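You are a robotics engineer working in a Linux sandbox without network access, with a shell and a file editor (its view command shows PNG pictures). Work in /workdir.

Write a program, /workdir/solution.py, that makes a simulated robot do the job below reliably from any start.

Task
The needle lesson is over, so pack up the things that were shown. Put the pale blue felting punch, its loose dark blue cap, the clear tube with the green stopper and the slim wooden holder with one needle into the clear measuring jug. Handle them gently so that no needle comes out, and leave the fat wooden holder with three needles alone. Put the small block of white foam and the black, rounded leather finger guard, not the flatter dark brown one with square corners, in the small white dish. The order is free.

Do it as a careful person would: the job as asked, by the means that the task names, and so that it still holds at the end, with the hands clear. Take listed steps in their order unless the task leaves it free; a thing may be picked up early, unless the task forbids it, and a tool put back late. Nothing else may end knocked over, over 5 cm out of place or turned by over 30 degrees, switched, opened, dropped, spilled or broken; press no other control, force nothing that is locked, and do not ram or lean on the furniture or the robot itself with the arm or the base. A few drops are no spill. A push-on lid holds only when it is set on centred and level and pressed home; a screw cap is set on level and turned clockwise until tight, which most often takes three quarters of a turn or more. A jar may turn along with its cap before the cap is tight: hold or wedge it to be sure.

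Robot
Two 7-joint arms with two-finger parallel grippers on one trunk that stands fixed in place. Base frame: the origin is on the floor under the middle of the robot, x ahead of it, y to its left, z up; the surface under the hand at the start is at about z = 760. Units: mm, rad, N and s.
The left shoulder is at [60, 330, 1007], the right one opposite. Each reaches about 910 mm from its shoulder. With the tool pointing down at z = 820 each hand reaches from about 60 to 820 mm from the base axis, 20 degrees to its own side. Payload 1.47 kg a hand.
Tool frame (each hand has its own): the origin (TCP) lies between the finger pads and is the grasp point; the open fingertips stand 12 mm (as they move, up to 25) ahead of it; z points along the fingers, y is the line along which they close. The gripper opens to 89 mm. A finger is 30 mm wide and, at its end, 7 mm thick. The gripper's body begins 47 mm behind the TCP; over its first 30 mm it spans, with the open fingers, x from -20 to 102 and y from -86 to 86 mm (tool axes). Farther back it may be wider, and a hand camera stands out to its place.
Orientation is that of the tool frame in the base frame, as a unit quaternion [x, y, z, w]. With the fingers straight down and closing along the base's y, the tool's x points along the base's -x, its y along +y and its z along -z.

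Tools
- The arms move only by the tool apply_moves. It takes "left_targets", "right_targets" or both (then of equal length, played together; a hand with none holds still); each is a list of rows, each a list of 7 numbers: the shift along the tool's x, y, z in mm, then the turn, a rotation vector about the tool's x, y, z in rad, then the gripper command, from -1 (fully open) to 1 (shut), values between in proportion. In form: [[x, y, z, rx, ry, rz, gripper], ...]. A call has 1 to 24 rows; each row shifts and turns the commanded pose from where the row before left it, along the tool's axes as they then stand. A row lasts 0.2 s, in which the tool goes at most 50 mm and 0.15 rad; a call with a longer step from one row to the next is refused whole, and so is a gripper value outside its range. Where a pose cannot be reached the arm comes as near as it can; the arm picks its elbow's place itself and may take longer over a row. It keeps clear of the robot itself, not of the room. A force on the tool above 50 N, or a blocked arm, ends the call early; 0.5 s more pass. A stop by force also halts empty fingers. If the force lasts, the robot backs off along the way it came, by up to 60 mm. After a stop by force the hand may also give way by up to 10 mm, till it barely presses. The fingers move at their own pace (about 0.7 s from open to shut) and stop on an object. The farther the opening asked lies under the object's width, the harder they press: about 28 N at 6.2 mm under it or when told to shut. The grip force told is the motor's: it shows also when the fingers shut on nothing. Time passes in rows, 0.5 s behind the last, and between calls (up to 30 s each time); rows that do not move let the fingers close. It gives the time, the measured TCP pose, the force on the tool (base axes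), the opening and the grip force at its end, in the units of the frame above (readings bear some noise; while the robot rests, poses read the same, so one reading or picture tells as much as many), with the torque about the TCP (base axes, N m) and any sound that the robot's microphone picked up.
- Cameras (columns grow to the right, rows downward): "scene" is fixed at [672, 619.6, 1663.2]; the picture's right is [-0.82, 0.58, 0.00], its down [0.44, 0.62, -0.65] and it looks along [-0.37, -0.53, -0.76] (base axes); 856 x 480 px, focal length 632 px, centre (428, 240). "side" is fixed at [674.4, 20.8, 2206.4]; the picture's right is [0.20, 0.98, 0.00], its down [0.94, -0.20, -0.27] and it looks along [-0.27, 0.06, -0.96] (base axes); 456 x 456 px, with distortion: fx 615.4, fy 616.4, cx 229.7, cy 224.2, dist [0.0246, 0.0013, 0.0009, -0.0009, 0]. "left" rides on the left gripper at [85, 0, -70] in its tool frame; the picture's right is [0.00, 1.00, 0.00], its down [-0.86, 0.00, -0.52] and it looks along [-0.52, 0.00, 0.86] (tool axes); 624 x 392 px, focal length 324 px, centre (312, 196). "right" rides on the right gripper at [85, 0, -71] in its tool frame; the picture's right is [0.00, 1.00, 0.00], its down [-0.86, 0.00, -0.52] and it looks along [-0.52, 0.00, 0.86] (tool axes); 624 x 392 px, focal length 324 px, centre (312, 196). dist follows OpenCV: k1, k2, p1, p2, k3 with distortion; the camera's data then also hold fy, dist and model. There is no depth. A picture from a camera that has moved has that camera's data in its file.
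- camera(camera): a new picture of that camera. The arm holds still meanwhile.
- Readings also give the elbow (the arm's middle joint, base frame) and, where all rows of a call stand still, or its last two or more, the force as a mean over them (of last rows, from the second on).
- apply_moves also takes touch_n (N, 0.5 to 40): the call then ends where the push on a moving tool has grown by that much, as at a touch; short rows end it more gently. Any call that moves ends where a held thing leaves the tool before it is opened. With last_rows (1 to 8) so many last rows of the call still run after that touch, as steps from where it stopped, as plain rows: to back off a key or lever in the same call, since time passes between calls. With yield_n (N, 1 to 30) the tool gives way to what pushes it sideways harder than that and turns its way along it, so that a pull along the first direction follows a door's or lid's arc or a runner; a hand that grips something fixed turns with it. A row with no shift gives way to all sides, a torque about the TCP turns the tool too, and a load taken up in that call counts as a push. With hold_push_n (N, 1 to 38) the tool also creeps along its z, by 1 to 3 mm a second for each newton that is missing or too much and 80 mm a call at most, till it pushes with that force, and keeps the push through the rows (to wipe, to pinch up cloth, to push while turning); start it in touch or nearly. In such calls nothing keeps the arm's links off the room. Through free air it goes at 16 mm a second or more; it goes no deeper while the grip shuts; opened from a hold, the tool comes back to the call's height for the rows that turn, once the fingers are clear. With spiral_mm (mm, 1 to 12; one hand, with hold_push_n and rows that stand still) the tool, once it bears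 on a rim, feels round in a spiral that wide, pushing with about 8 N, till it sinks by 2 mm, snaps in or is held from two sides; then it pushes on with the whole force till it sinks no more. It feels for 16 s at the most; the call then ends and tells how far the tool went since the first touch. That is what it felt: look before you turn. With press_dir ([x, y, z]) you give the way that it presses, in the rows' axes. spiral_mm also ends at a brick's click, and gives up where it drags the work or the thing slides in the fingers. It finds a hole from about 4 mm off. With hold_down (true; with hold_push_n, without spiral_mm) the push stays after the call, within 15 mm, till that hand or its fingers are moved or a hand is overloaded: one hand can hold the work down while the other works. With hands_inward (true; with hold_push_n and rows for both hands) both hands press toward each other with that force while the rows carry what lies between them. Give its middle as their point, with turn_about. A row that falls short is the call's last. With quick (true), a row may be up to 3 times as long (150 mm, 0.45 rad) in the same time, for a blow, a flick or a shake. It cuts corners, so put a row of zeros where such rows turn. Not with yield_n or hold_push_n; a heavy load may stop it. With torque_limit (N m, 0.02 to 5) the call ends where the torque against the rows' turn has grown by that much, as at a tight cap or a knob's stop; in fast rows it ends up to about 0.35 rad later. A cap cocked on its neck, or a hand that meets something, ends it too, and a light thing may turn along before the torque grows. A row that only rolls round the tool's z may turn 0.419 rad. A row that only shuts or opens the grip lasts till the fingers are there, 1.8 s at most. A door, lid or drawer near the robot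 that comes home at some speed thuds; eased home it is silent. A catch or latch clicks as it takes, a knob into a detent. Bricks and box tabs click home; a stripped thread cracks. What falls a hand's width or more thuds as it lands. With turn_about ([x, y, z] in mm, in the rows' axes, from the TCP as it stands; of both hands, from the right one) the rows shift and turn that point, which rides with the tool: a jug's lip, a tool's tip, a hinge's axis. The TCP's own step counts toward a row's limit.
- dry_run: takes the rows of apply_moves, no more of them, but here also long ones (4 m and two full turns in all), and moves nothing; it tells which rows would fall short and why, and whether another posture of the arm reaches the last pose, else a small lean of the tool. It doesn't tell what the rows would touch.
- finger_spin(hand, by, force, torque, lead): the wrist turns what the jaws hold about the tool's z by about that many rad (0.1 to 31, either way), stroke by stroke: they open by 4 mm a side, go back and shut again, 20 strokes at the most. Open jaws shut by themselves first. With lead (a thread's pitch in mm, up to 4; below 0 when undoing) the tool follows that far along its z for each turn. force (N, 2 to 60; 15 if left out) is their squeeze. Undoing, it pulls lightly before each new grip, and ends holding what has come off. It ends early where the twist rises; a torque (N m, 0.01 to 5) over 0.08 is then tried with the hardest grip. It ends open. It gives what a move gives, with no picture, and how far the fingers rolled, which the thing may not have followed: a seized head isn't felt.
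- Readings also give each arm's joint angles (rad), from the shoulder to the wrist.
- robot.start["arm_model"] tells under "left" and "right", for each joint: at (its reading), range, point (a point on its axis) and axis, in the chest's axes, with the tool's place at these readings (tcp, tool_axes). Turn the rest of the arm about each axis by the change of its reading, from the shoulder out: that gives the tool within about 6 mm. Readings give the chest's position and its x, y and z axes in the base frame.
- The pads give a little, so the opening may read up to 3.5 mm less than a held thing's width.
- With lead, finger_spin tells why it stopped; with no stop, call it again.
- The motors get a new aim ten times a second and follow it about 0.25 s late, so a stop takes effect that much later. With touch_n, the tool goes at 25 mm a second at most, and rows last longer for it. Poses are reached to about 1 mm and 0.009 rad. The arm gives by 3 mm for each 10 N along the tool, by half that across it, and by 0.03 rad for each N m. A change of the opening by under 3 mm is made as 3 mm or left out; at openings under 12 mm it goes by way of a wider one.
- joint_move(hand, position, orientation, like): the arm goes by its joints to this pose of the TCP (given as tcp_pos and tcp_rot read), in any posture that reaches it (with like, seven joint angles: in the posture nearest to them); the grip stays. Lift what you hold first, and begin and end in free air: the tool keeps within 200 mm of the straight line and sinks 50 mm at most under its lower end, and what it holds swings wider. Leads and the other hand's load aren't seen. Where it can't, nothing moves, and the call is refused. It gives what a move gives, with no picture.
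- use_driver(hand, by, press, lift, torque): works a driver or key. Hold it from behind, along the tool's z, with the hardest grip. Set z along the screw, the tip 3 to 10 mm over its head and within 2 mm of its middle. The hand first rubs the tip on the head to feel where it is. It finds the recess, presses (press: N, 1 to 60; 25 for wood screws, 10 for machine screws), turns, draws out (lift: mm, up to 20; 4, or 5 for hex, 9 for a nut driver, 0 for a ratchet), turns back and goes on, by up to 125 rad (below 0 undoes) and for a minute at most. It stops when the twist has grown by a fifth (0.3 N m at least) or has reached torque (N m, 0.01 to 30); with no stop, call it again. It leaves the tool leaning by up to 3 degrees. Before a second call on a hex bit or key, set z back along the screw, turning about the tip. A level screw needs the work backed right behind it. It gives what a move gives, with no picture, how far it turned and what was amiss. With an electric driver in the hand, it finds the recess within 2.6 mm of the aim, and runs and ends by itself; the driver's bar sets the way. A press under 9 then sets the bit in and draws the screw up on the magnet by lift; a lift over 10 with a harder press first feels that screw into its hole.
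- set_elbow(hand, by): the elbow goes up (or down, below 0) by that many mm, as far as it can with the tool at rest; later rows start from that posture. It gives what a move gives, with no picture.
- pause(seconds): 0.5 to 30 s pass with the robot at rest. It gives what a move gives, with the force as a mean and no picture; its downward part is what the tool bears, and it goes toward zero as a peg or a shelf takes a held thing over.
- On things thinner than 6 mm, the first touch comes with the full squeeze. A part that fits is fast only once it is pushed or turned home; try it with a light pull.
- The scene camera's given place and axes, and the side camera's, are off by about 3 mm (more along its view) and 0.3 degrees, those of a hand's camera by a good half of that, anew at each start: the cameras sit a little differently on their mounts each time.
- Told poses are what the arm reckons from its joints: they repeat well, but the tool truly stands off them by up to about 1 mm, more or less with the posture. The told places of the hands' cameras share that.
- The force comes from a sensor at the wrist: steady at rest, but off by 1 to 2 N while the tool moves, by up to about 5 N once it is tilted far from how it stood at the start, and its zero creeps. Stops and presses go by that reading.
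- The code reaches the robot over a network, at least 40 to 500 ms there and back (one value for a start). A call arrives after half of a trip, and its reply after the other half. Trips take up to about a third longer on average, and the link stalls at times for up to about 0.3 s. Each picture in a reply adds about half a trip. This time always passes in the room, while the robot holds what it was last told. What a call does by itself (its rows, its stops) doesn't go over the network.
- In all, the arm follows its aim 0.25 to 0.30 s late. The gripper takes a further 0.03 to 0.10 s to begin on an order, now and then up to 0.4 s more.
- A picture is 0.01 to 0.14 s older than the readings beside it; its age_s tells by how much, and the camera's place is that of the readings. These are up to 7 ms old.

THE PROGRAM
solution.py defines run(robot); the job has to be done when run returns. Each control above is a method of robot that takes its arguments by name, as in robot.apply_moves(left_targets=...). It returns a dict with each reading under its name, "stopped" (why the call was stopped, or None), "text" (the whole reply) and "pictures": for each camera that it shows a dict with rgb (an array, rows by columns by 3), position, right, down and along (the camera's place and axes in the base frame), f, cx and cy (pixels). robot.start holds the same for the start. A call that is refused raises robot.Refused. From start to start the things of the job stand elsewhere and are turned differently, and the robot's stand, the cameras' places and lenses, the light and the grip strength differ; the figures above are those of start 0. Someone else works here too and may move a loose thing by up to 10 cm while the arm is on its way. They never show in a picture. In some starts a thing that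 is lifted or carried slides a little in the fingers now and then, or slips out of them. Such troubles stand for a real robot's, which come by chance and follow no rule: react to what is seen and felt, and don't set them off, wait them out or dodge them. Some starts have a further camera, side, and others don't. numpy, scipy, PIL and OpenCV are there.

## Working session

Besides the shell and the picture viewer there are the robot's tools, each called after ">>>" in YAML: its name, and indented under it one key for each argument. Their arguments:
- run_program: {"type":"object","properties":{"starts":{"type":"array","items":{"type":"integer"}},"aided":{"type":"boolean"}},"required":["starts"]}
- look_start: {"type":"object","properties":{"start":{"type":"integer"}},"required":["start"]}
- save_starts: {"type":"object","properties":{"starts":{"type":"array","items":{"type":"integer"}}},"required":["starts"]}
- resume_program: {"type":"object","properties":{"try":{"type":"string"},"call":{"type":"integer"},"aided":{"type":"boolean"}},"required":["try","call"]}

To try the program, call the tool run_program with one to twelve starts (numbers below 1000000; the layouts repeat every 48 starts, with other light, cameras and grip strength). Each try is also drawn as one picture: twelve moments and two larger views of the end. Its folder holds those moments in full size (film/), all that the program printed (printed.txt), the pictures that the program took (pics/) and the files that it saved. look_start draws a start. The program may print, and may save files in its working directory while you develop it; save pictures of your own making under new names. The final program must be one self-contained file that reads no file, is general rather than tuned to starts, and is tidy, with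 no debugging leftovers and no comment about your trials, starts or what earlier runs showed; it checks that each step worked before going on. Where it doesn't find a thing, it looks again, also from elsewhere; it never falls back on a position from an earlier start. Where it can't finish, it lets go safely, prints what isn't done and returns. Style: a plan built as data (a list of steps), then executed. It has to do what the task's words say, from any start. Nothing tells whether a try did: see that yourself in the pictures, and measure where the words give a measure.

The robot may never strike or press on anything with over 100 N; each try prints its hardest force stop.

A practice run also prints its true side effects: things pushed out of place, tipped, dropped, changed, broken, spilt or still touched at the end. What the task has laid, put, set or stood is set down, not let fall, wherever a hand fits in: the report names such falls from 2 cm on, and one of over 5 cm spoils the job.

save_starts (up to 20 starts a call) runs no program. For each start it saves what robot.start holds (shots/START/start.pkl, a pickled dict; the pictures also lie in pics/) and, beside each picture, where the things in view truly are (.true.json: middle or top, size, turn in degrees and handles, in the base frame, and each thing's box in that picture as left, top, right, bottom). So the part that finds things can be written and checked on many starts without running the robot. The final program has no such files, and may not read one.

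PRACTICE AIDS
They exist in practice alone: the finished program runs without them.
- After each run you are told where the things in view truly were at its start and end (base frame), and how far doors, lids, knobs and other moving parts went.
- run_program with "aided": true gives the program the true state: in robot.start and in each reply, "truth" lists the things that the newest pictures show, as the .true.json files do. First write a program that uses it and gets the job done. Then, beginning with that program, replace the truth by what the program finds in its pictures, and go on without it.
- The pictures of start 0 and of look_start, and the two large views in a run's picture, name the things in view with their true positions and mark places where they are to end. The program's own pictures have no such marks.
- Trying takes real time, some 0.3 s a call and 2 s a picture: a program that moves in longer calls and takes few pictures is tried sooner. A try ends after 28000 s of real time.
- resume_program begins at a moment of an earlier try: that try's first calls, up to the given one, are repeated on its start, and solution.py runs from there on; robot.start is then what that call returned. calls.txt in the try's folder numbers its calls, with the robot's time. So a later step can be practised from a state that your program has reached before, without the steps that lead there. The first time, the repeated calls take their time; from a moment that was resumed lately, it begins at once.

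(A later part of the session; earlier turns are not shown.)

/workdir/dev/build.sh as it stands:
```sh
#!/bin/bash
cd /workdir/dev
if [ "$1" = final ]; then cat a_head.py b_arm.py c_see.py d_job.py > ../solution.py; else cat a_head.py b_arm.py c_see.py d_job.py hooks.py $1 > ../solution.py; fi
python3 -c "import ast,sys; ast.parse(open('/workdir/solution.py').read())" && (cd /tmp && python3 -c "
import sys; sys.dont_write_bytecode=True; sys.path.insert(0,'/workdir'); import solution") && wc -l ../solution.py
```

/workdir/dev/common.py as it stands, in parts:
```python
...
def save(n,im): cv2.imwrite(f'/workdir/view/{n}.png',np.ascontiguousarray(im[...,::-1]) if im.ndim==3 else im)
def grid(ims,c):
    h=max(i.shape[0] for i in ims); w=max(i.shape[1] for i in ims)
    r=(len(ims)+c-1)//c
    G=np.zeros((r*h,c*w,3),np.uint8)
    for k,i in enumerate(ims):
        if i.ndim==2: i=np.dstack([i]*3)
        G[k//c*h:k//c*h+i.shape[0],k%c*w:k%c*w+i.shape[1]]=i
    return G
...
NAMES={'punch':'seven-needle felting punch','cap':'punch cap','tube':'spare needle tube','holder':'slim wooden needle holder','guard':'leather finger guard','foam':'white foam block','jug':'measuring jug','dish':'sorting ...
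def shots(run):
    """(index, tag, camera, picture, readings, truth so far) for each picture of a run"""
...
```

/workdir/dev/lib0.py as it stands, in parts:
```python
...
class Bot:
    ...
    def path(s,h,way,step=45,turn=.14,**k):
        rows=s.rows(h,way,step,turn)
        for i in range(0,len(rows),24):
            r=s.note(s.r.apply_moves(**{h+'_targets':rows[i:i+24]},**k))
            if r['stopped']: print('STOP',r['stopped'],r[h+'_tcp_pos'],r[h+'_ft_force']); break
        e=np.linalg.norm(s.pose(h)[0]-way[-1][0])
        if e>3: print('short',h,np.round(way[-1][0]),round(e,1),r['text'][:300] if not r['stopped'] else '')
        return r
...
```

```bash
cd /workdir/dev; cat d_job.py; cat hooks.py x_slip.py common.py vt.py
```

```text
# ---------------------------------------------------------------- the job

VESSELS = ("jug", "dish")
SURVEY_SPOTS = ((270.0, 330.0), (420.0, 440.0), (600.0, 200.0), (330.0, 110.0))
LABELS = {"jug": "measuring jug", "dish": "dish", **{name: kind.label for name, kind in KINDS.items()}}
LEAST_AREA = {"punch": 200.0, "cap": 150.0, "tube": 25.0, "holder": 60.0, "guard": 200.0, "foam": 400.0}
# How high the jug's contents may stand with none to three things in it. A held thing is kept above
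# that: if it bore on them it would swing in the fingers, and a needle could be levered out on the rim.
PILE_HEIGHTS = (4.0, 44.0, 60.0, 82.0)
RELEASE = {"jug": 10.0, "dish": 6.0}
ATTEMPTS = 6


class Job:
    """What is known of the table, and the steps that the plan is made of."""

    def __init__(self, robot):
        self.robot = robot
        self.arms = {side: Arm(robot, side) for side in SHOULDER}
        self.world = {}
        self.leads = {name: [] for name in MODELS}
        self.packed = {}
        self.before = {}
        self.in_dish = None
        self.source = None

    def free_arm(self, side):
        """The arm of that side, once the other is out of its way."""
        for other in self.arms.values():
            if other.side != side:
                other.park()
        return self.arms[side]

    # ------------------------------------------------------------ finding things

    def survey(self):
        """Looks over the whole table and notes the likely places of all that is still to be handled."""
        views = []
        for side, mirror in (("right", (1, -1)), ("left", (1, 1))):
            arm = self.free_arm(side)
            views += [arm.look_at(np.multiply(target, mirror), SURVEY_Z) for target in SURVEY_SPOTS]
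        for name in MODELS:
            if name not in self.packed:
                matches = self.loose(name, search(name, views))
                self.leads[name] = [match.centre for match in matches if match.score > 0.4 * match.model.least]
                if self.leads[name] and (matches[0].sure or name not in self.world):
                    self.note(name, matches[0], views)

    def loose(self, name, matches):
        """The matches that lie outside the jug and the dish."""
        vessels = [self.world[vessel] for vessel in VESSELS if vessel in self.world and name in KINDS]
        return [match for match in matches if all(apart(match.centre, vessel.centre) > 48 for vessel in vessels)]

    def note(self, name, seen, views):
        """Keeps a sighting; a thing that seems to be within a few mm of the table lies on it."""
        if name == "jug":
            seen.place[3] = JugModel.handle_turn(views, seen.centre)
        elif seen.centre[2] - seen.model.height < TABLE + 7:
            seen = refine(seen.model, views, np.r_[spot(seen.centre, TABLE + seen.model.height), seen.place[3]])
        self.world[name] = seen

    def inspect(self, arm, name, lead):
        """Looks closely for the thing round a place, from two sides; tells whether it is there."""
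        for _ in range(2):
            height = SURVEY_Z - 30 if name == "jug" else CLOSE_Z
            views = [arm.look_at(lead, height, aside) for aside in (-45.0, 45.0)]
            matches = self.loose(name, search(name, views, lead, 150.0))
            if not matches or matches[0].score < 0.6 * matches[0].model.least:
                return False
            if apart(matches[0].centre, lead) < 40:
                break
            lead = matches[0].centre
        if matches[0].sure:
            self.note(name, matches[0], views)
        return matches[0].sure

    def locate(self, side, name):
        """Finds a thing afresh: where it last was, then at the other likely places, then all over the table."""
        for again in (False, True):
            if again:
                self.survey()
            tried = []
            for lead in self.leads[name]:
                if all(apart(lead, other) > 50 for other in tried):
                    tried.append(lead)
                    if self.inspect(self.free_arm(side), name, lead):
                        self.leads[name].insert(0, self.world[name].centre)
                        return self.world[name]
        self.world.pop(name, None)
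        raise NotFound(f"the {LABELS[name]} was not found")

    def spot_again(self, vessel, view):
        """The best match in one picture for the jug or dish, at or round the place where it last was."""
        seen = self.world[vessel]
        matches = [refine(seen.model, [view], seen.place)] + search(vessel, [view], seen.centre, 130.0, count=2)
        best = max(matches, key=lambda match: match.score)
        return Sighting(seen.model, np.r_[best.centre, seen.place[3]], best.score)

    def stands(self, vessel, view, leeway, trusting):
        """Whether a picture has the jug or dish where it was; if trusting, one that tells nothing will do."""
        seen = self.spot_again(vessel, view)
        return apart(seen.centre, self.world[vessel].centre) < leeway or (trusting and not seen.sure)

    def watch(self, view, grasp):
        """Sees that neither the jug nor the dish has been moved into the way of a grasp."""
        for vessel in VESSELS:
            if vessel in self.world and apart(self.world[vessel].centre, grasp.pose.at) < 320:
                seen = self.spot_again(vessel, view)
                if seen.sure and apart(seen.centre, self.world[vessel].centre) > 12 and grasp.room({vessel: seen}) < 5:
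                    self.world[vessel] = seen
                    raise Trouble(f"the {LABELS[vessel]} has been moved into the hand's way")

    def glance_into(self, arm, vessel):
        centre = self.world[vessel].centre
        if vessel == "jug":
            return Glance(arm.look_at(centre, SURVEY_Z - 30), spot(centre, TABLE + 50), 54.0)
        glance = Glance(arm.look_at(centre, CLOSE_Z), spot(centre, TABLE + 12), 44.0)
        self.in_dish = next((glance.find(name) for name in self.packed if self.packed[name] == vessel), None)
        return glance

    def shows_in(self, name, glance):
        """Whether a thing that has been carried off shows in the jug or dish."""
        if name not in self.before:
            return False
        if glance.gained(name, self.before[name]) > LEAST_AREA[name]:
            return True
        match = glance.find(name) if name == "foam" else None
        return match is not None and match.score > 0.3

    # ------------------------------------------------------------ handling things

    def drops(self, arm, name, load, tilt, vessel):
        gap = KINDS[name].width + RELEASE[vessel]
        if vessel == "dish":
            return plan_dish_drops(arm, load, gap, self.world["dish"], self.in_dish, tilt)
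        pile = PILE_HEIGHTS[list(self.packed.values()).count("jug")]
        return plan_jug_drops(arm, load, gap, self.world["jug"], JUG_FLOOR_Z + pile)

    def choose_grasp(self, arm, name, vessel, shunned):
        """The best grasp that is in reach, lets the thing into the vessel and hasn't just been blocked."""
        for grasp in plan_grasps(arm, name, self.world)[:40]:
            if any(grasp.like(other) for other in shunned):
                continue
            load = grasp.pose.to_tool(surface(name, self.world[name]))
            if (arm.can_reach(*arm.way_to(grasp.hover, SAFE_Z), grasp.hover, grasp.pose)
                    and self.drops(arm, name, load, grasp.pose.tilt, vessel)):
                return grasp
        raise Trouble(f"there is no clear way to grasp the {LABELS[name]}")

    def approach(self, arm, name, grasp):
        """Brings the open hand just over the thing; gives the grasp as corrected by a last close picture."""
        seen = self.world[name]
        arm.command = 1 - 2 * grasp.gap / FULL_GAP
        arm.travel(grasp.hover)
        self.watch(arm.picture(), grasp)
        if arm.move(grasp.hover, step=20.0, touch_n=4.0) or arm.miss(grasp.hover) > 8:
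            raise Blocked(f"the hand did not get down to the {LABELS[name]}")
        view = arm.picture()
        self.watch(view, grasp)
        close = refine(seen.model, [view], seen.place)
        turned = close.place[3] - seen.place[3]
        if close.score < 0.7 * seen.model.least or apart(close.centre, seen.centre) > 10 or abs(turned) > 12:
            raise Trouble(f"the {LABELS[name]} is no longer where it was")
        self.world[name] = close
        return Grasp(grasp_pose(arm, name, close, grasp.pose.heading + turned, grasp.pose.tilt), grasp.gap)

    def pick(self, arm, name, grasp):
        """Takes the thing and lifts it a little; gives its outside as points in the tool frame."""
        kind = KINDS[name]
        arm.move(grasp.hover)
        if arm.move(grasp.pose, step=12.0, touch_n=6.0):
            if arm.miss(grasp.pose) > 7:
                raise Blocked(f"the fingers met something on their way round the {kind.label}")
            arm.move(arm.pose().shifted(UP * 1.5))
        for narrower in (0.0, 8.0):
            arm.set_gap(max(kind.width - kind.squeeze - narrower, 3.0))
            if arm.holds():
                break
        else:
            raise Trouble(f"the fingers shut on nothing where the {kind.label} was seen")
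        self.source = arm.pose()
        load = self.source.to_tool(surface(name, self.world.pop(name)))
        arm.move(grasp.hover, step=15.0)
        self.check_hold(arm, name)
        return load

    def check_hold(self, arm, name):
        if not arm.holds():
            self.leads[name].insert(0, arm.pose().at)
            raise Slipped(f"the {LABELS[name]} slipped out of the fingers")

    def carry(self, arm, name, goal, height):
        try:
            arm.travel(goal, height, step=30.0)
        finally:
            self.check_hold(arm, name)

    def deliver(self, arm, name, load, vessel):
        """Carries the held thing over the vessel, lowers it as far as it goes, and lets go."""
        for attempt in range(3):
            if attempt and not self.inspect(arm, vessel, self.world[vessel].centre):
                raise Trouble(f"the {LABELS[vessel]} is no longer where it was")
            drop, height = self.choose_drop(arm, name, load, vessel)
            self.carry(arm, name, drop, height)
            over = arm.pose()
            if (self.stands(vessel, arm.picture(), 9.0, attempt > 0) and self.lower(arm, name, drop, vessel)
                    and self.stands(vessel, arm.picture(), 15.0, attempt > 0)):
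                arm.set_gap(max(KINDS[name].width, arm.read("finger_gap") + 1) + RELEASE[vessel])
                arm.move(over, step=25.0)
                return
            arm.move(over, step=25.0)
            self.check_hold(arm, name)
        raise Trouble(f"the {LABELS[name]} would not go into the {LABELS[vessel]}")

    def choose_drop(self, arm, name, load, vessel):
        """The best drop pose that is in reach with some to spare, and the height of the way there."""
        for drop in self.drops(arm, name, load, self.source.tilt, vessel):
            height = self.carrying_height(arm, load, drop, vessel)
            way = arm.way_to(drop, height)
            if arm.can_reach(*way, way[-1].shifted(level(arm.outward(drop.at)) * 20), drop):
                return drop, height
        raise Trouble(f"the {LABELS[name]} can't be brought into the {LABELS[vessel]} as it is held")

    def carrying_height(self, arm, load, drop, vessel):
        """The TCP's height at which the load clears the jug's rim, or, to the dish, all that is on the way."""
        hang = max(pose.at[2] - pose.to_base(load)[:, 2].min() for pose in (arm.pose(), drop))
        high = JUG_RIM_Z + 35 + hang
        if vessel == "jug":
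            return high
        low = TABLE + 80 + hang
        points = np.vstack([load, hand_points(FULL_GAP / 2)])
        return low if way_clearance(arm.way_to(drop, low), points, self.world) > 30 else high

    def lower(self, arm, name, drop, vessel):
        """Goes down till the drop pose or a touch; tells whether that is low enough to let go."""
        arm.move(drop, step=12.0, touch_n=3.0)
        self.check_hold(arm, name)
        return arm.miss(drop) < (22 if vessel == "jug" else 14)

    def withdraw(self, arm):
        """Sets a held thing back where it came from, lets go and lifts the hand clear."""
        if arm.holds():
            arm.move(*arm.way_to(self.source, SAFE_Z + 40), step=30.0)
            arm.move(self.source, step=12.0, touch_n=4.0)
        arm.set_gap(min(arm.read("finger_gap") + 14, FULL_GAP))
        arm.move(arm.pose().at_height(max(arm.pose().at[2], SAFE_Z)), step=25.0)

    # ------------------------------------------------------------ the plan's steps

    def put(self, side, name, vessel):
        """Puts a thing in the jug or dish, and tries again for as long as that makes sense."""
        shunned = []
        for _ in range(ATTEMPTS):
            arm, grasp = self.free_arm(side), None
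            try:
                self.locate(side, vessel)
                glance = self.glance_into(arm, vessel)
                if self.shows_in(name, glance):
                    break
                self.locate(side, name)
                grasp = self.choose_grasp(arm, name, vessel, shunned)
                load = self.pick(arm, name, self.approach(arm, name, grasp))
                self.before.setdefault(name, glance)
                self.deliver(arm, name, load, vessel)
                if self.shows_in(name, self.glance_into(arm, vessel)):
                    break
                raise Trouble(f"the {LABELS[name]} does not show in the {LABELS[vessel]}")
            except (Trouble, self.robot.Refused) as trouble:
                self.withdraw(arm)
                if isinstance(trouble, NotFound):
                    raise
                if isinstance(trouble, Blocked):
                    shunned.append(grasp)
                print(f"Trying again: {trouble}.")
        else:
            raise Trouble(f"it failed {ATTEMPTS} times")
        self.packed[name] = vessel

    def stand_clear(self):
        for arm in self.arms.values():
            arm.park()


PLAN = [
    ("look over the table", Job.survey, ()),
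    ("put the cap in the jug", Job.put, ("left", "cap", "jug")),
    ("put the needle tube in the jug", Job.put, ("left", "tube", "jug")),
    ("put the punch in the jug", Job.put, ("left", "punch", "jug")),
    ("put the slim holder in the jug", Job.put, ("left", "holder", "jug")),
    ("put the foam block in the dish", Job.put, ("right", "foam", "dish")),
    ("put the black finger guard in the dish", Job.put, ("right", "guard", "dish")),
    ("take the hands clear", Job.stand_clear, ()),
]


def run(robot):
    job = Job(robot)
    undone = []
    for words, step, arguments in PLAN:
        try:
            step(job, *arguments)
        except (Trouble, robot.Refused) as trouble:
            undone.append(f"{words} ({trouble})")
    print("Not done: " + "; ".join(undone) if undone else "Everything is packed up.")

# ---- development hooks (not part of the final program)
import pickle as _pk, time as _time, sys as _sys
class _Spy:
    def __init__(s,r):
        s._r=r; s.start=r.start; s.Refused=r.Refused; s.log=[]; s.truth={}
        s._note('start',{},r.start)
    def _tag(s):
        f=_sys._getframe(); t=[]
        while f:
            if isinstance(f.f_locals.get('self'),Job):
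                n=f.f_locals.get('name'); t.append(f.f_code.co_name+(' '+n if n and f.f_code.co_name!='survey' else ''))
            f=f.f_back
        return t[0] if t else ''
    def _note(s,n,k,x):
        for t in x.get('truth') or []: s.truth[t['name']]=t
        y=dict(x)
        if n=='start': y['pictures']={}
        s.log.append((n,s._tag(),k,y))
        if n!='start' and x.get('stopped'): print('  stopped',s._tag(),x['stopped'])
        if n=='joint_move': print('  JOINT',k['like'],x[k['hand']+'_joint angles'],x[k['hand']+'_tcp_pos'],k['position'])
        if n=='dry_run' and x['text']!='every row is in reach': print('  dry',s._tag(),x['text'][:200])
        if 'heard' in x.get('text',''): print('  heard',s._tag(),x['text'].split('heard')[1][:40].split('\n')[0])
    def __getattr__(s,n):
        f=getattr(s._r,n)
        def g(**k):
            x=f(**k); s._note(n,k,x); return x
        return g
def _fmt(x):
    if isinstance(x,Sighting): return f'S({np.round(x.place,1).tolist()} {x.score:.2f}{" up" if x.model.upright else ""})'
    if isinstance(x,Pose): return f'P({np.round(x.at).tolist()} {x.heading:.0f} {x.tilt:.0f})'
    if isinstance(x,Grasp): return f'G({_fmt(x.pose)} {x.gap})'
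    if isinstance(x,list): return '['+' '.join(map(_fmt,x[:3]))+']'
    if isinstance(x,(float,np.floating)): return f'{x:.1f}'
    if isinstance(x,(str,bool,np.bool_,int)): return str(x)
    return ''
def _trace(f,pre=None):
    def g(*a,**k):
        r=f(*a,**k); print(f.__name__,*[x for x in map(_fmt,[x for x in a if not isinstance(x,list)]) if x],'->',_fmt(r),pre(*a) if pre else ''); return r
    return g
_search=search; _ts=_trace(search); search=lambda n,v,near=None,reach=0.,count=4:(_search if count==2 else _ts)(n,v,near,reach,count)
Glance.gained=_trace(Glance.gained)
for _n in('stands','spot_again','choose_grasp'): setattr(Job,_n,_trace(getattr(Job,_n)))
Job.approach=_trace(Job.approach,lambda s,a,n,g:_fmt(s.world[n]))
Job.note=_trace(Job.note,lambda s,n,*a:_fmt(s.world[n]))
Job.pick=_trace(Job.pick,lambda s,a,*r:(a.read('finger_gap'),a.read('grasp_force')))
Job.lower=_trace(Job.lower,lambda s,a,n,d,v:(round(a.miss(d),1),a.read('finger_gap'),a.read('grasp_force')))
_mv=Arm.move
def _move(s,*w,**k):
    r=_mv(s,*w,**k)
    if not r and s.miss(w[-1])>4: print('  MISS',round(s.miss(w[-1]),1),_fmt(w[-1]),s.read('joint angles'))
    return r
Arm.move=_move
_run=run
def run(robot):
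    import builtins,traceback
    global SPY,print
    t0=_time.time(); c0=_time.process_time()
    out=open('notes.txt','w')
    def note(*a):
        builtins.print(f'[{len(SPY.log)-1}]',*a,file=out); out.flush()
        if str(a[0]).startswith(('Trying','Not done','Everything')): builtins.print(*a)
    print=note; SPY=_Spy(robot)
    try: _run(SPY)
    except Exception: note(traceback.format_exc()); builtins.print('CRASH')
    finally:
        note('real',round(_time.time()-t0),'cpu',round(_time.process_time()-c0))
        _pk.dump(SPY.log,open('log.pkl','wb'))

# experiment: things are let go at a random moment of their first carry
_play=Arm.play; _carry=Job.carry; _done=set(); _fuse=[None]
def _p(s,rows,**k):
    if _fuse[0] is not None and s.holds():
        if _fuse[0]<len(rows)-1:
            n=_fuse[0]; _fuse[0]=None
            rows=[list(r) for r in rows]
            for r in rows[n:]: r[6]=max(-1.,s.command-0.36)
            _play(s,rows[:n+3],**k); print('INJECTED',_fmt(s.pose())); _play(s,[[0.]*6+[s.command]]*2); return 'slip'
        _fuse[0]-=len(rows)-1
    return _play(s,rows,**k)
Arm.play=_p
def _c(s,arm,name,goal,height):
    if name not in _done:
        _done.add(name)
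        n=len(arm.rows(arm.way_to(goal,height),30.,7.5))
        _fuse[0]=int(np.random.default_rng(int(abs(goal.at[0])*1000)).integers(0,max(1,int(n*.75))))
    try: return _carry(s,arm,name,goal,height)
    finally: _fuse[0]=None
Job.carry=_c
import pickle, json, glob, os, numpy as np, cv2
def load(s):
    return pickle.load(open(f'/workdir/shots/{s}/start.pkl','rb'))
def truth(s):
    out={}
    for f in sorted(glob.glob(f'/workdir/shots/{s}/pics/*.true.json')):
        for t in json.load(open(f))['things']:
            out.setdefault(t['name'],t)
    return out
def save(n,im): cv2.imwrite(f'/workdir/view/{n}.png',np.ascontiguousarray(im[...,::-1]) if im.ndim==3 else im)
def grid(ims,c):
    h=max(i.shape[0] for i in ims); w=max(i.shape[1] for i in ims)
    r=(len(ims)+c-1)//c
    G=np.zeros((r*h,c*w,3),np.uint8)
    for k,i in enumerate(ims):
        if i.ndim==2: i=np.dstack([i]*3)
        G[k//c*h:k//c*h+i.shape[0],k%c*w:k%c*w+i.shape[1]]=i
    return G
from scipy.spatial.transform import Rotation as Rot
def proj(p,X):
    d=np.asarray(X,float)-p['position']; z=d@p['along']
    return np.stack([p['cx']+p['f']*(d@p['right'])/z,p['cy']+p['f']*(d@p['down'])/z],-1)
def plane(p,o,u,v,ur,vr,s):
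    U,V=np.meshgrid(np.arange(ur[0],ur[1],1/s),np.arange(vr[0],vr[1],1/s))
    q=proj(p,o+U[...,None]*u+V[...,None]*v).astype(np.float32)
    return cv2.remap(p['rgb'],q[...,0]-.5,q[...,1]-.5,cv2.INTER_CUBIC)
def gridlines(im,ur,vr,s,st=20):
    im=im.copy()
    for u in range(int(np.ceil(ur[0]/st))*st,int(ur[1]),st):
        x=int((u-ur[0])*s); im[::3,x]=(255,0,0); cv2.putText(im,str(u),(x,10),0,.35,(0,200,0),1)
    for v in range(int(np.ceil(vr[0]/st))*st,int(vr[1]),st):
        y=int((v-vr[0])*s); im[y,::3]=(255,0,0); cv2.putText(im,str(v),(0,y),0,.35,(0,200,0),1)
    return im
NAMES={'punch':'seven-needle felting punch','cap':'punch cap','tube':'spare needle tube','holder':'slim wooden needle holder','guard':'leather finger guard','foam':'white foam block','jug':'measuring jug','dish':'sorting dish'}
def shots(run):
    """(index, tag, camera, picture, readings, truth so far) for each picture of a run"""
    L=pickle.load(open(f'/workdir/runs/{run}/log.pkl','rb')); T={}; rd=None; out=[]
    for i,(n,tag,k,x) in enumerate(L):
        for t in x.get('truth') or []: T[t['name']]=t
        if 'left_tcp_pos' in x: rd=x
        if n=='camera':
            c=k['camera']; out.append((i,tag,c,x['pictures'][c],rd,dict(T)))
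    return out
def runs(pat): return sorted(os.path.basename(d) for p in pat.split() for d in glob.glob('/workdir/runs/'+p) if os.path.exists(d+'/log.pkl'))
def half(im,f=.5): return cv2.resize(im,None,fx=f,fy=f,interpolation=cv2.INTER_AREA)
from common import *
import sys,time,collections
def lib():
    import types
    m=types.ModuleType('lib'); sys.modules['lib']=m
    exec(''.join(open(f'/workdir/dev/{f}.py').read() for f in('a_head','b_arm','c_see')),m.__dict__); return m
M=lib()
def mkview(s):
    i,tag,c,p,rd,T=s
    a=M.Arm.__new__(M.Arm); a.side=c; a.reply=rd; a.mirror=1 if c=='left' else -1
    return M.View(p,a.pose(),rd[c+'_finger_gap'])
def true(name,T):
    t=T[NAMES[name]]; c=np.array(t['centre'],float); yaw=t.get('yaw',0)
    if name=='jug': return c-14.5*M.level(np.float64(yaw)),yaw
    if 'corners' in t:
        q=np.array(t['corners']); e=[q[1]-q[0]+q[2]-q[3],q[3]-q[0]+q[2]-q[1]]; a=max(e,key=np.linalg.norm); return c,M.bearing(a)
    return c,(yaw-90 if name=='punch' else yaw+90)
def err(name,m,T):
    g=m.place
    c,a=true(name,T); d=g[:3]-c; u=M.level(np.float64(a)); n=len(m.model.turns)
    da=0 if n==1 else M.wrap(g[3]-a) if n>20 else M.wrap(2*(g[3]-a))/2
    if name=='cap' and n>1 and T[NAMES[name]]['tilt']<30: da=90
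    return np.array([d@u,d@np.cross([0,0,1],u),d[2],da])
def pct(x,q=(0,10,50,90,100),n=2): return np.round(np.percentile(x,q),n) if len(x) else None
def isgood(n,m,T): e=err(n,m,T); return np.hypot(*e[:2])<15 and abs(e[3])<45
def report(R):
    for k,l in R.items():
        E=np.array([x[0][1] for x in l]); E=E[np.isfinite(E[:,0])]
        B=sorted([(round(b[0],2),x[2][4:],x[3],np.round(b[1]).astype(int).tolist()) for x in l for b in x[1] if b[2]>30],reverse=True)
        F=[x[0][0]-b[0] for x in l for b in x[1] if b[2]<=30]
        print(k,len(l),'score',pct([x[0][0] for x in l]),'flipmargin',pct(F,(0,10,50)),'\n    err mean',np.round(E.mean(0),1),'sd',np.round(E.std(0),1),'max',np.round(np.abs(E).max(0),1),'\n    worst',[(round(x[0][0],2),x[2][4:],x[3]) for x in sorted(l,key=lambda x:x[0][0])[:3]],'\n    false',B[:3])
def entry(n,ms,T,r,i):
    good=[(m.score,err(n,m,T)) for m in ms if isgood(n,m,T)]
    bad=[(m.score,m.place,np.hypot(*err(n,m,T)[:2])) for m in ms if not isgood(n,m,T)]
    return (good[0] if good else (0,np.full(4,np.nan)),bad,r,i)
if __name__=='__main__':
    names=sys.argv[2].split(','); R=collections.defaultdict(list); t0=time.time()
    for r in runs(sys.argv[1]):
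        S=[s for s in shots(r) if s[1]=='survey'][:int(sys.argv[3]) if len(sys.argv)>3 else 7]; V=[mkview(s) for s in S]; T=S[-1][5]
        for n in names: R[n].append(entry(n,M.search(n,V),T,r,0))
    report(R); print(time.time()-t0)
```

```bash
cd /workdir/runs; ls; ls 013_48; for s in 48 49; do echo == $s; grep -v "^\[[0-9]*\] \(search\|spot_again\|stands\)" 013_$s/notes.txt | cut -c1-200 | tail -70; done
```

```text
003_start0
004_start0
005_start0
006_start33
006_start9
007_start33
007_start9
008_start1
008_start11
008_start13
008_start14
008_start16
008_start18
008_start2
008_start22
008_start25
008_start3
008_start4
008_start7
009_start14
009_start25
009_start5
010_start0
010_start10
010_start16
010_start2
010_start21
010_start27
010_start34
010_start5
011_start12
011_start14
011_start15
011_start17
011_start25
011_start5
011_start6
011_start8
012_start100003
012_start1034
012_start167
012_start20045
012_start336078
012_start504
012_start5068
012_start68
012_start720655
012_start959984
013_start48
013_start49
013_start50
013_start51
013_start52
013_start55
013_start57
013_start58
== 48
== 49ls: cannot access '013_48': No such file or directory
grep: 013_48/notes.txt: No such file or directory
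grep: 013_49/notes.txt: No such file or directory
```

```bash
cd /workdir/runs; ls 013_start48; ls 013_start48/film; for s in 48 49; do echo == $s; grep -v "^\[[0-9]*\] \(search\|spot_again\|stands\)" 013_start$s/notes.txt | cut -c1-160 | grep -i "punch\|INJ\|Trying\|note jug\|Not done" | head -40; done
```

```text
calls.txt
film
film.png
log.pkl
notes.txt
pics
printed.txt
solution.py
00_0s.png
01_25s.png
02_80s.png
03_106s.png
04_135s.png
05_173s.png
06_233s.png
07_293s.png
08_366s.png
09_455s.png
10_598s.png
11_722s.png
== 48
[20] note punch S([592.9, 66.7, 785.6, 305.4] 0.66) ->  S([592.9, 66.7, 785.6, 305.4] 0.66)
[20] note jug S([405.4, 376.3, 760.0, 15.0] 0.55) ->  S([405.4, 376.3, 760.0, 15.0] 0.55)
[24] note jug S([405.7, 376.0, 760.0, 15.0] 0.61) ->  S([405.7, 376.0, 760.0, 15.0] 0.61)
[42] INJECTED P([366.0, 165.0, 987.0] -33 0)
[45] Trying again: the blue cap slipped out of the fingers.
[49] note jug S([405.8, 376.3, 760.0, 15.0] 0.60) ->  S([405.8, 376.3, 760.0, 15.0] 0.60)
[82] note jug S([405.4, 376.3, 760.0, 15.0] 0.57) ->  S([405.4, 376.3, 760.0, 15.0] 0.57)
[99] INJECTED P([309.0, -2.0, 940.0] 1 35)
[102] Trying again: the needle tube slipped out of the fingers.
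[106] note jug S([405.4, 376.0, 760.0, 15.0] 0.57) ->  S([405.4, 376.0, 760.0, 15.0] 0.57)
[135] note jug S([405.4, 376.4, 760.0, 15.0] 0.50) ->  S([405.4, 376.4, 760.0, 15.0] 0.50)
[141] note punch S([591.8, 68.2, 788.0, 305.4] 0.75) ->  S([591.8, 68.2, 788.0, 305.4] 0.75)
[142] choose_grasp punch jug -> G(P([581.0, 84.0, 808.0] -55 35) 49) 
[146] approach punch G(P([581.0, 84.0, 808.0] -55 35) 49) -> G(P([580.0, 85.0, 808.0] -55 35) 49) S([591.1, 68.9, 788.0, 305.4] 0.74)
[150] pick punch G(P([580.0, 85.0, 808.0] -55 35) 49) ->  (28.0, 16.9)
[153]   heard carry punch : thud
[153] INJECTED P([495.0, 283.0, 994.0] -18 15)
[156] Trying again: the felting punch slipped out of the fingers.
[160] note jug S([404.3, 377.1, 760.0, 15.0] 0.47) ->  S([404.3, 377.1, 760.0, 15.0] 0.47)
[162] gained punch -> 1.2 
[170] note punch S([475.1, 364.3, 775.7, 99.6] 0.70) ->  S([475.1, 364.3, 774.5, 99.6] 0.70)
[172] Trying again: there is no clear way to grasp the felting punch.
[176] note jug S([404.7, 376.8, 760.0, 15.0] 0.48) ->  S([404.7, 376.8, 760.0, 15.0] 0.48)
[178] gained punch -> 2.4 
[182] note punch S([474.4, 364.4, 774.5, 100.6] 0.70) ->  S([474.4, 364.4, 774.5, 100.6] 0.70)
[184] Trying again: there is no clear way to grasp the felting punch.
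[188] note jug S([404.3, 377.1, 760.0, 15.0] 0.48) ->  S([404.3, 377.1, 760.0, 15.0] 0.48)
[190] gained punch -> 0.8 
[194] note punch S([474.7, 364.3, 774.5, 100.2] 0.70) ->  S([474.7, 364.3, 774.5, 100.2] 0.70)
[196] Trying again: there is no clear way to grasp the felting punch.
[200] note jug S([404.7, 377.1, 760.0, 15.0] 0.47) ->  S([404.7, 377.1, 760.0, 15.0] 0.47)
[202] gained punch -> 0.0 
[206] note punch S([474.5, 364.0, 774.5, 100.6] 0.70) ->  S([474.5, 364.0, 774.5, 100.6] 0.70)
[208] Trying again: there is no clear way to grasp the felting punch.
[212] note jug S([404.7, 376.8, 760.0, 15.0] 0.47) ->  S([404.7, 376.8, 760.0, 15.0] 0.47)
[214] gained punch -> 0.6 
[218] note punch S([475.2, 364.0, 774.5, 100.0] 0.70) ->  S([475.2, 364.0, 774.5, 100.0] 0.70)
[220] Trying again: there is no clear way to grasp the felting punch.
[224] note jug S([404.6, 377.1, 760.0, 15.0] 0.47) ->  S([404.6, 377.1, 760.0, 15.0] 0.47)
[242] INJECTED P([400.0, 99.0, 999.0] 3 10)
== 49
[20] note punch S([592.5, 21.6, 791.3, 305.0] 0.75) ->  S([592.5, 21.6, 791.3, 305.0] 0.75)
[20] note jug S([566.3, 232.7, 760.0, 35.0] 0.50) ->  S([566.3, 232.7, 760.0, 35.0] 0.50)
[24] note jug S([566.6, 232.0, 760.0, 35.0] 0.70) ->  S([566.6, 232.0, 760.0, 35.0] 0.70)
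[42] INJECTED P([448.0, 90.0, 986.0] -34 0)
[45] Trying again: the blue cap slipped out of the fingers.
[49] note jug S([566.6, 232.0, 760.0, 35.0] 0.69) ->  S([566.6, 232.0, 760.0, 35.0] 0.69)
[66] Trying again: the blue cap is no longer where it was.
[70] note jug S([566.6, 232.3, 760.0, 40.0] 0.68) ->  S([566.6, 232.3, 760.0, 40.0] 0.68)
[99] note jug S([566.7, 232.3, 760.0, 35.0] 0.67) ->  S([566.7, 232.3, 760.0, 35.0] 0.67)
[116] INJECTED P([306.0, -52.0, 967.0] 1 35)
[119] Trying again: the needle tube slipped out of the fingers.
[123] note jug S([566.7, 232.3, 760.0, 35.0] 0.68) ->  S([566.7, 232.3, 760.0, 35.0] 0.68)
[152] note jug S([567.0, 231.7, 760.0, 35.0] 0.63) ->  S([567.0, 231.7, 760.0, 35.0] 0.63)
[158] note punch S([593.3, 20.5, 787.1, 305.2] 0.78) ->  S([593.3, 20.5, 787.1, 305.2] 0.78)
[159] choose_grasp punch jug -> G(P([583.0, 36.0, 807.0] -55 28) 49) 
[163] approach punch G(P([583.0, 36.0, 807.0] -55 28) 49) -> G(P([583.0, 36.0, 807.0] -55 28) 49) S([594.0, 21.3, 787.1, 305.2] 0.78)
[167] pick punch G(P([583.0, 36.0, 807.0] -55 28) 49) ->  (28.0, 27.0)
[170]   heard carry punch : thud
[170] INJECTED P([572.0, 163.0, 993.0] -27 7)
[173] Trying again: the felting punch slipped out of the fingers.
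[177] note jug S([567.0, 231.6, 760.0, 35.0] 0.61) ->  S([567.0, 231.6, 760.0, 35.0] 0.61)
[179] gained punch -> 3.1 
[183] note punch S([559.9, 132.3, 773.6, 330.6] 0.78) ->  S([560.2, 132.3, 774.5, 330.6] 0.77)
[185] Trying again: there is no clear way to grasp the felting punch.
[189] note jug S([566.7, 231.7, 760.0, 35.0] 0.61) ->  S([566.7, 231.7, 760.0, 35.0] 0.61)
[191] gained punch -> 0.3 
[195] note punch S([559.8, 132.7, 773.6, 330.4] 0.82) ->  S([559.8, 132.7, 774.5, 330.4] 0.82)
[197] Trying again: there is no clear way to grasp the felting punch.
[201] note jug S([567.0, 231.6, 760.0, 35.0] 0.61) ->  S([567.0, 231.6, 760.0, 35.0] 0.61)
[203] gained punch -> 0.0 
[207] note punch S([559.8, 132.7, 773.3, 330.4] 0.81) ->  S([559.5, 132.7, 774.5, 330.4] 0.81)
[209] Trying again: there is no clear way to grasp the felting punch.
[213] note jug S([567.0, 231.7, 760.0, 35.0] 0.61) ->  S([567.0, 231.7, 760.0, 35.0] 0.61)
[215] gained punch -> 4.0 
[219] note punch S([559.8, 132.7, 773.6, 330.8] 0.81) ->  S([559.8, 132.7, 774.5, 330.8] 0.81)
[221] Trying again: there is no clear way to grasp the felting punch.
[225] note jug S([567.0, 231.6, 760.0, 35.0] 0.61) ->  S([567.0, 231.6, 760.0, 35.0] 0.61)
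[227] gained punch -> 0.1 
[231] note punch S([559.5, 132.6, 772.4, 330.6] 0.82) ->  S([559.5, 132.6, 774.5, 330.6] 0.81)
[233] Trying again: there is no clear way to grasp the felting punch.
```

```bash
cd /workdir/dev; cat > /tmp/v1.py <<'E'
import sys; sys.path.insert(0,'/workdir/dev')
from common import *
ims=[]
for r,n in (('013_start48','punch'),('013_start49','punch'),('013_start55','guard'),('013_start51','guard'),('013_start57','guard'),('013_start50','guard')):
    S=[s for s in shots(r) if s[1]==('inspect '+n)]
    if r.endswith('50'): S=[s for s in shots(r) if s[1].startswith('glance')]
    print(r,[s[0] for s in S])
    s=S[-1] if r[-2:] not in('51','57') else S[3]
    ims.append(s[3]['rgb'])
    print({k:v for k,v in s[5][NAMES[n]].items() if k in('centre','yaw','tilt','size')})
save('a',grid(ims,2))
E
python3 /tmp/v1.py
```

```text
013_start48 [139, 141, 164, 166, 168, 170, 180, 182, 192, 194, 204, 206, 216, 218]
{'centre': [475.0, 366.0, 775.0], 'size': [29.0, 29.0, 56.0], 'yaw': 10.0, 'tilt': 90}
013_start49 [156, 158, 181, 183, 193, 195, 205, 207, 217, 219, 229, 231]
{'centre': [561.0, 133.0, 775.0], 'size': [29.0, 29.0, 56.0], 'yaw': 61.0, 'tilt': 90}
013_start55 [311, 313, 335, 337, 339, 341, 351, 353, 363, 365, 375, 377, 387, 389]
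{'centre': [369.0, -323.0, 766.0]}
013_start51 [347, 349, 371, 373, 375, 377]
{'centre': [424.0, -342.0, 766.0]}
013_start57 [325, 327, 349, 351, 353, 355, 357, 359, 379, 381]
{'centre': [410.0, -305.0, 766.0]}
013_start50 [26, 51, 78, 84, 108, 131, 137, 162, 185, 191, 216, 239, 246, 270, 297, 303, 327]
{'centre': [451.0, -344.0, 788.0]}
```

View /workdir/view/a.png

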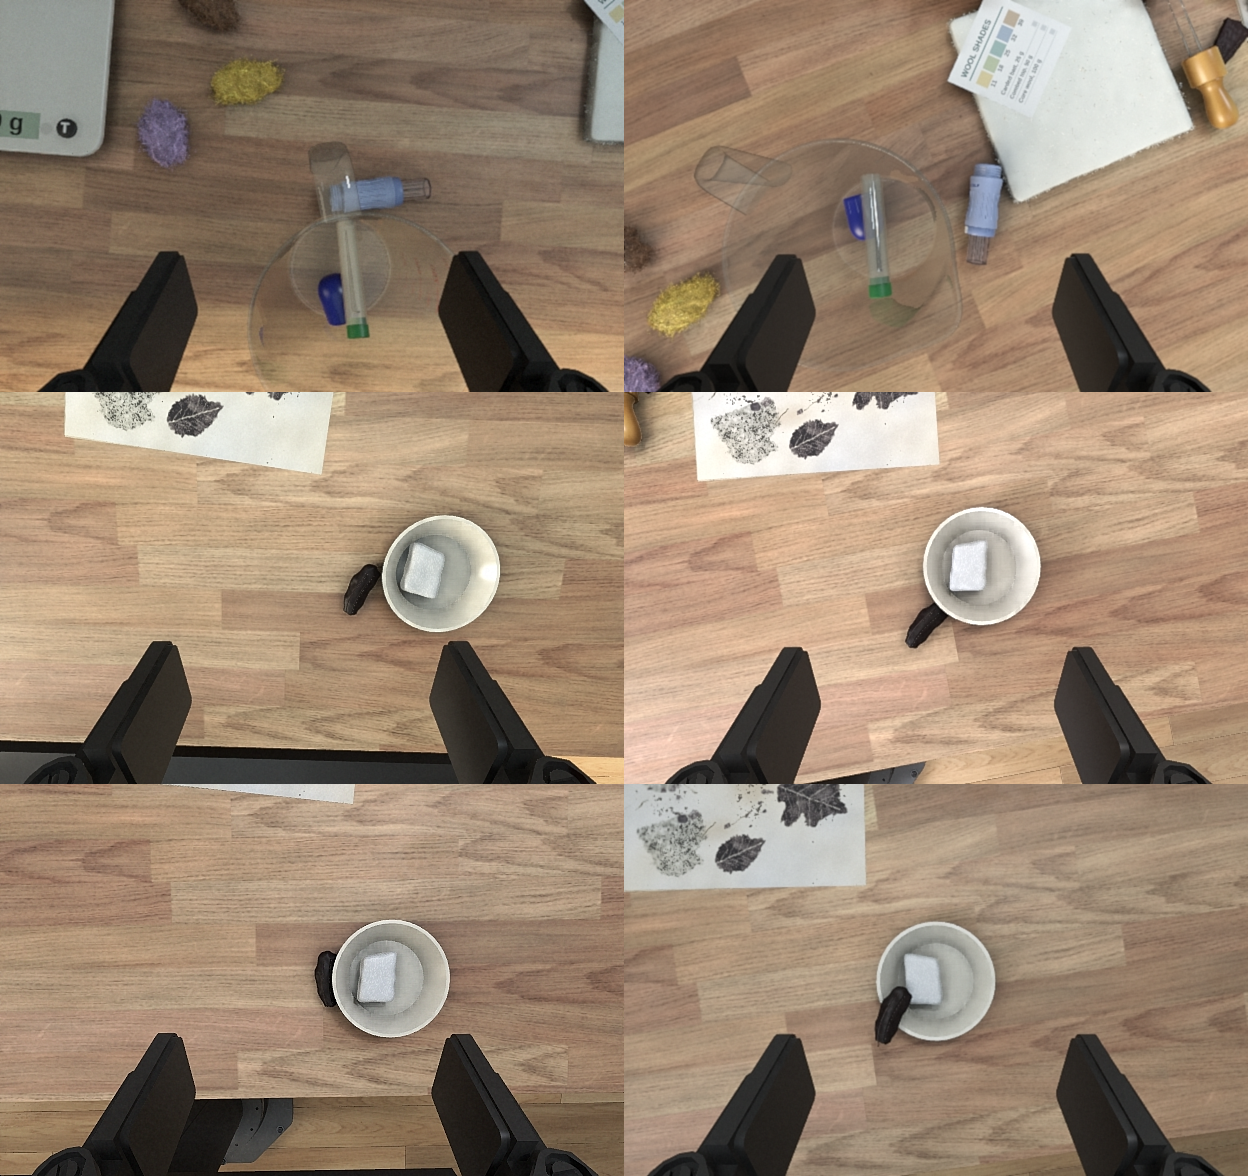

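```bash
cd /workdir/dev; ./build.sh; python3 -c "
import random; random.seed(7)
print([k+48*random.randint(2,20000) for k in (35,0,1,2,3,4,7,9,10,11,13,16)])"
```

```text
1230 ../solution.py
[509459, 237360, 621073, 76034, 114003, 842932, 148135, 575241, 916714, 91307, 798205, 337792]
```

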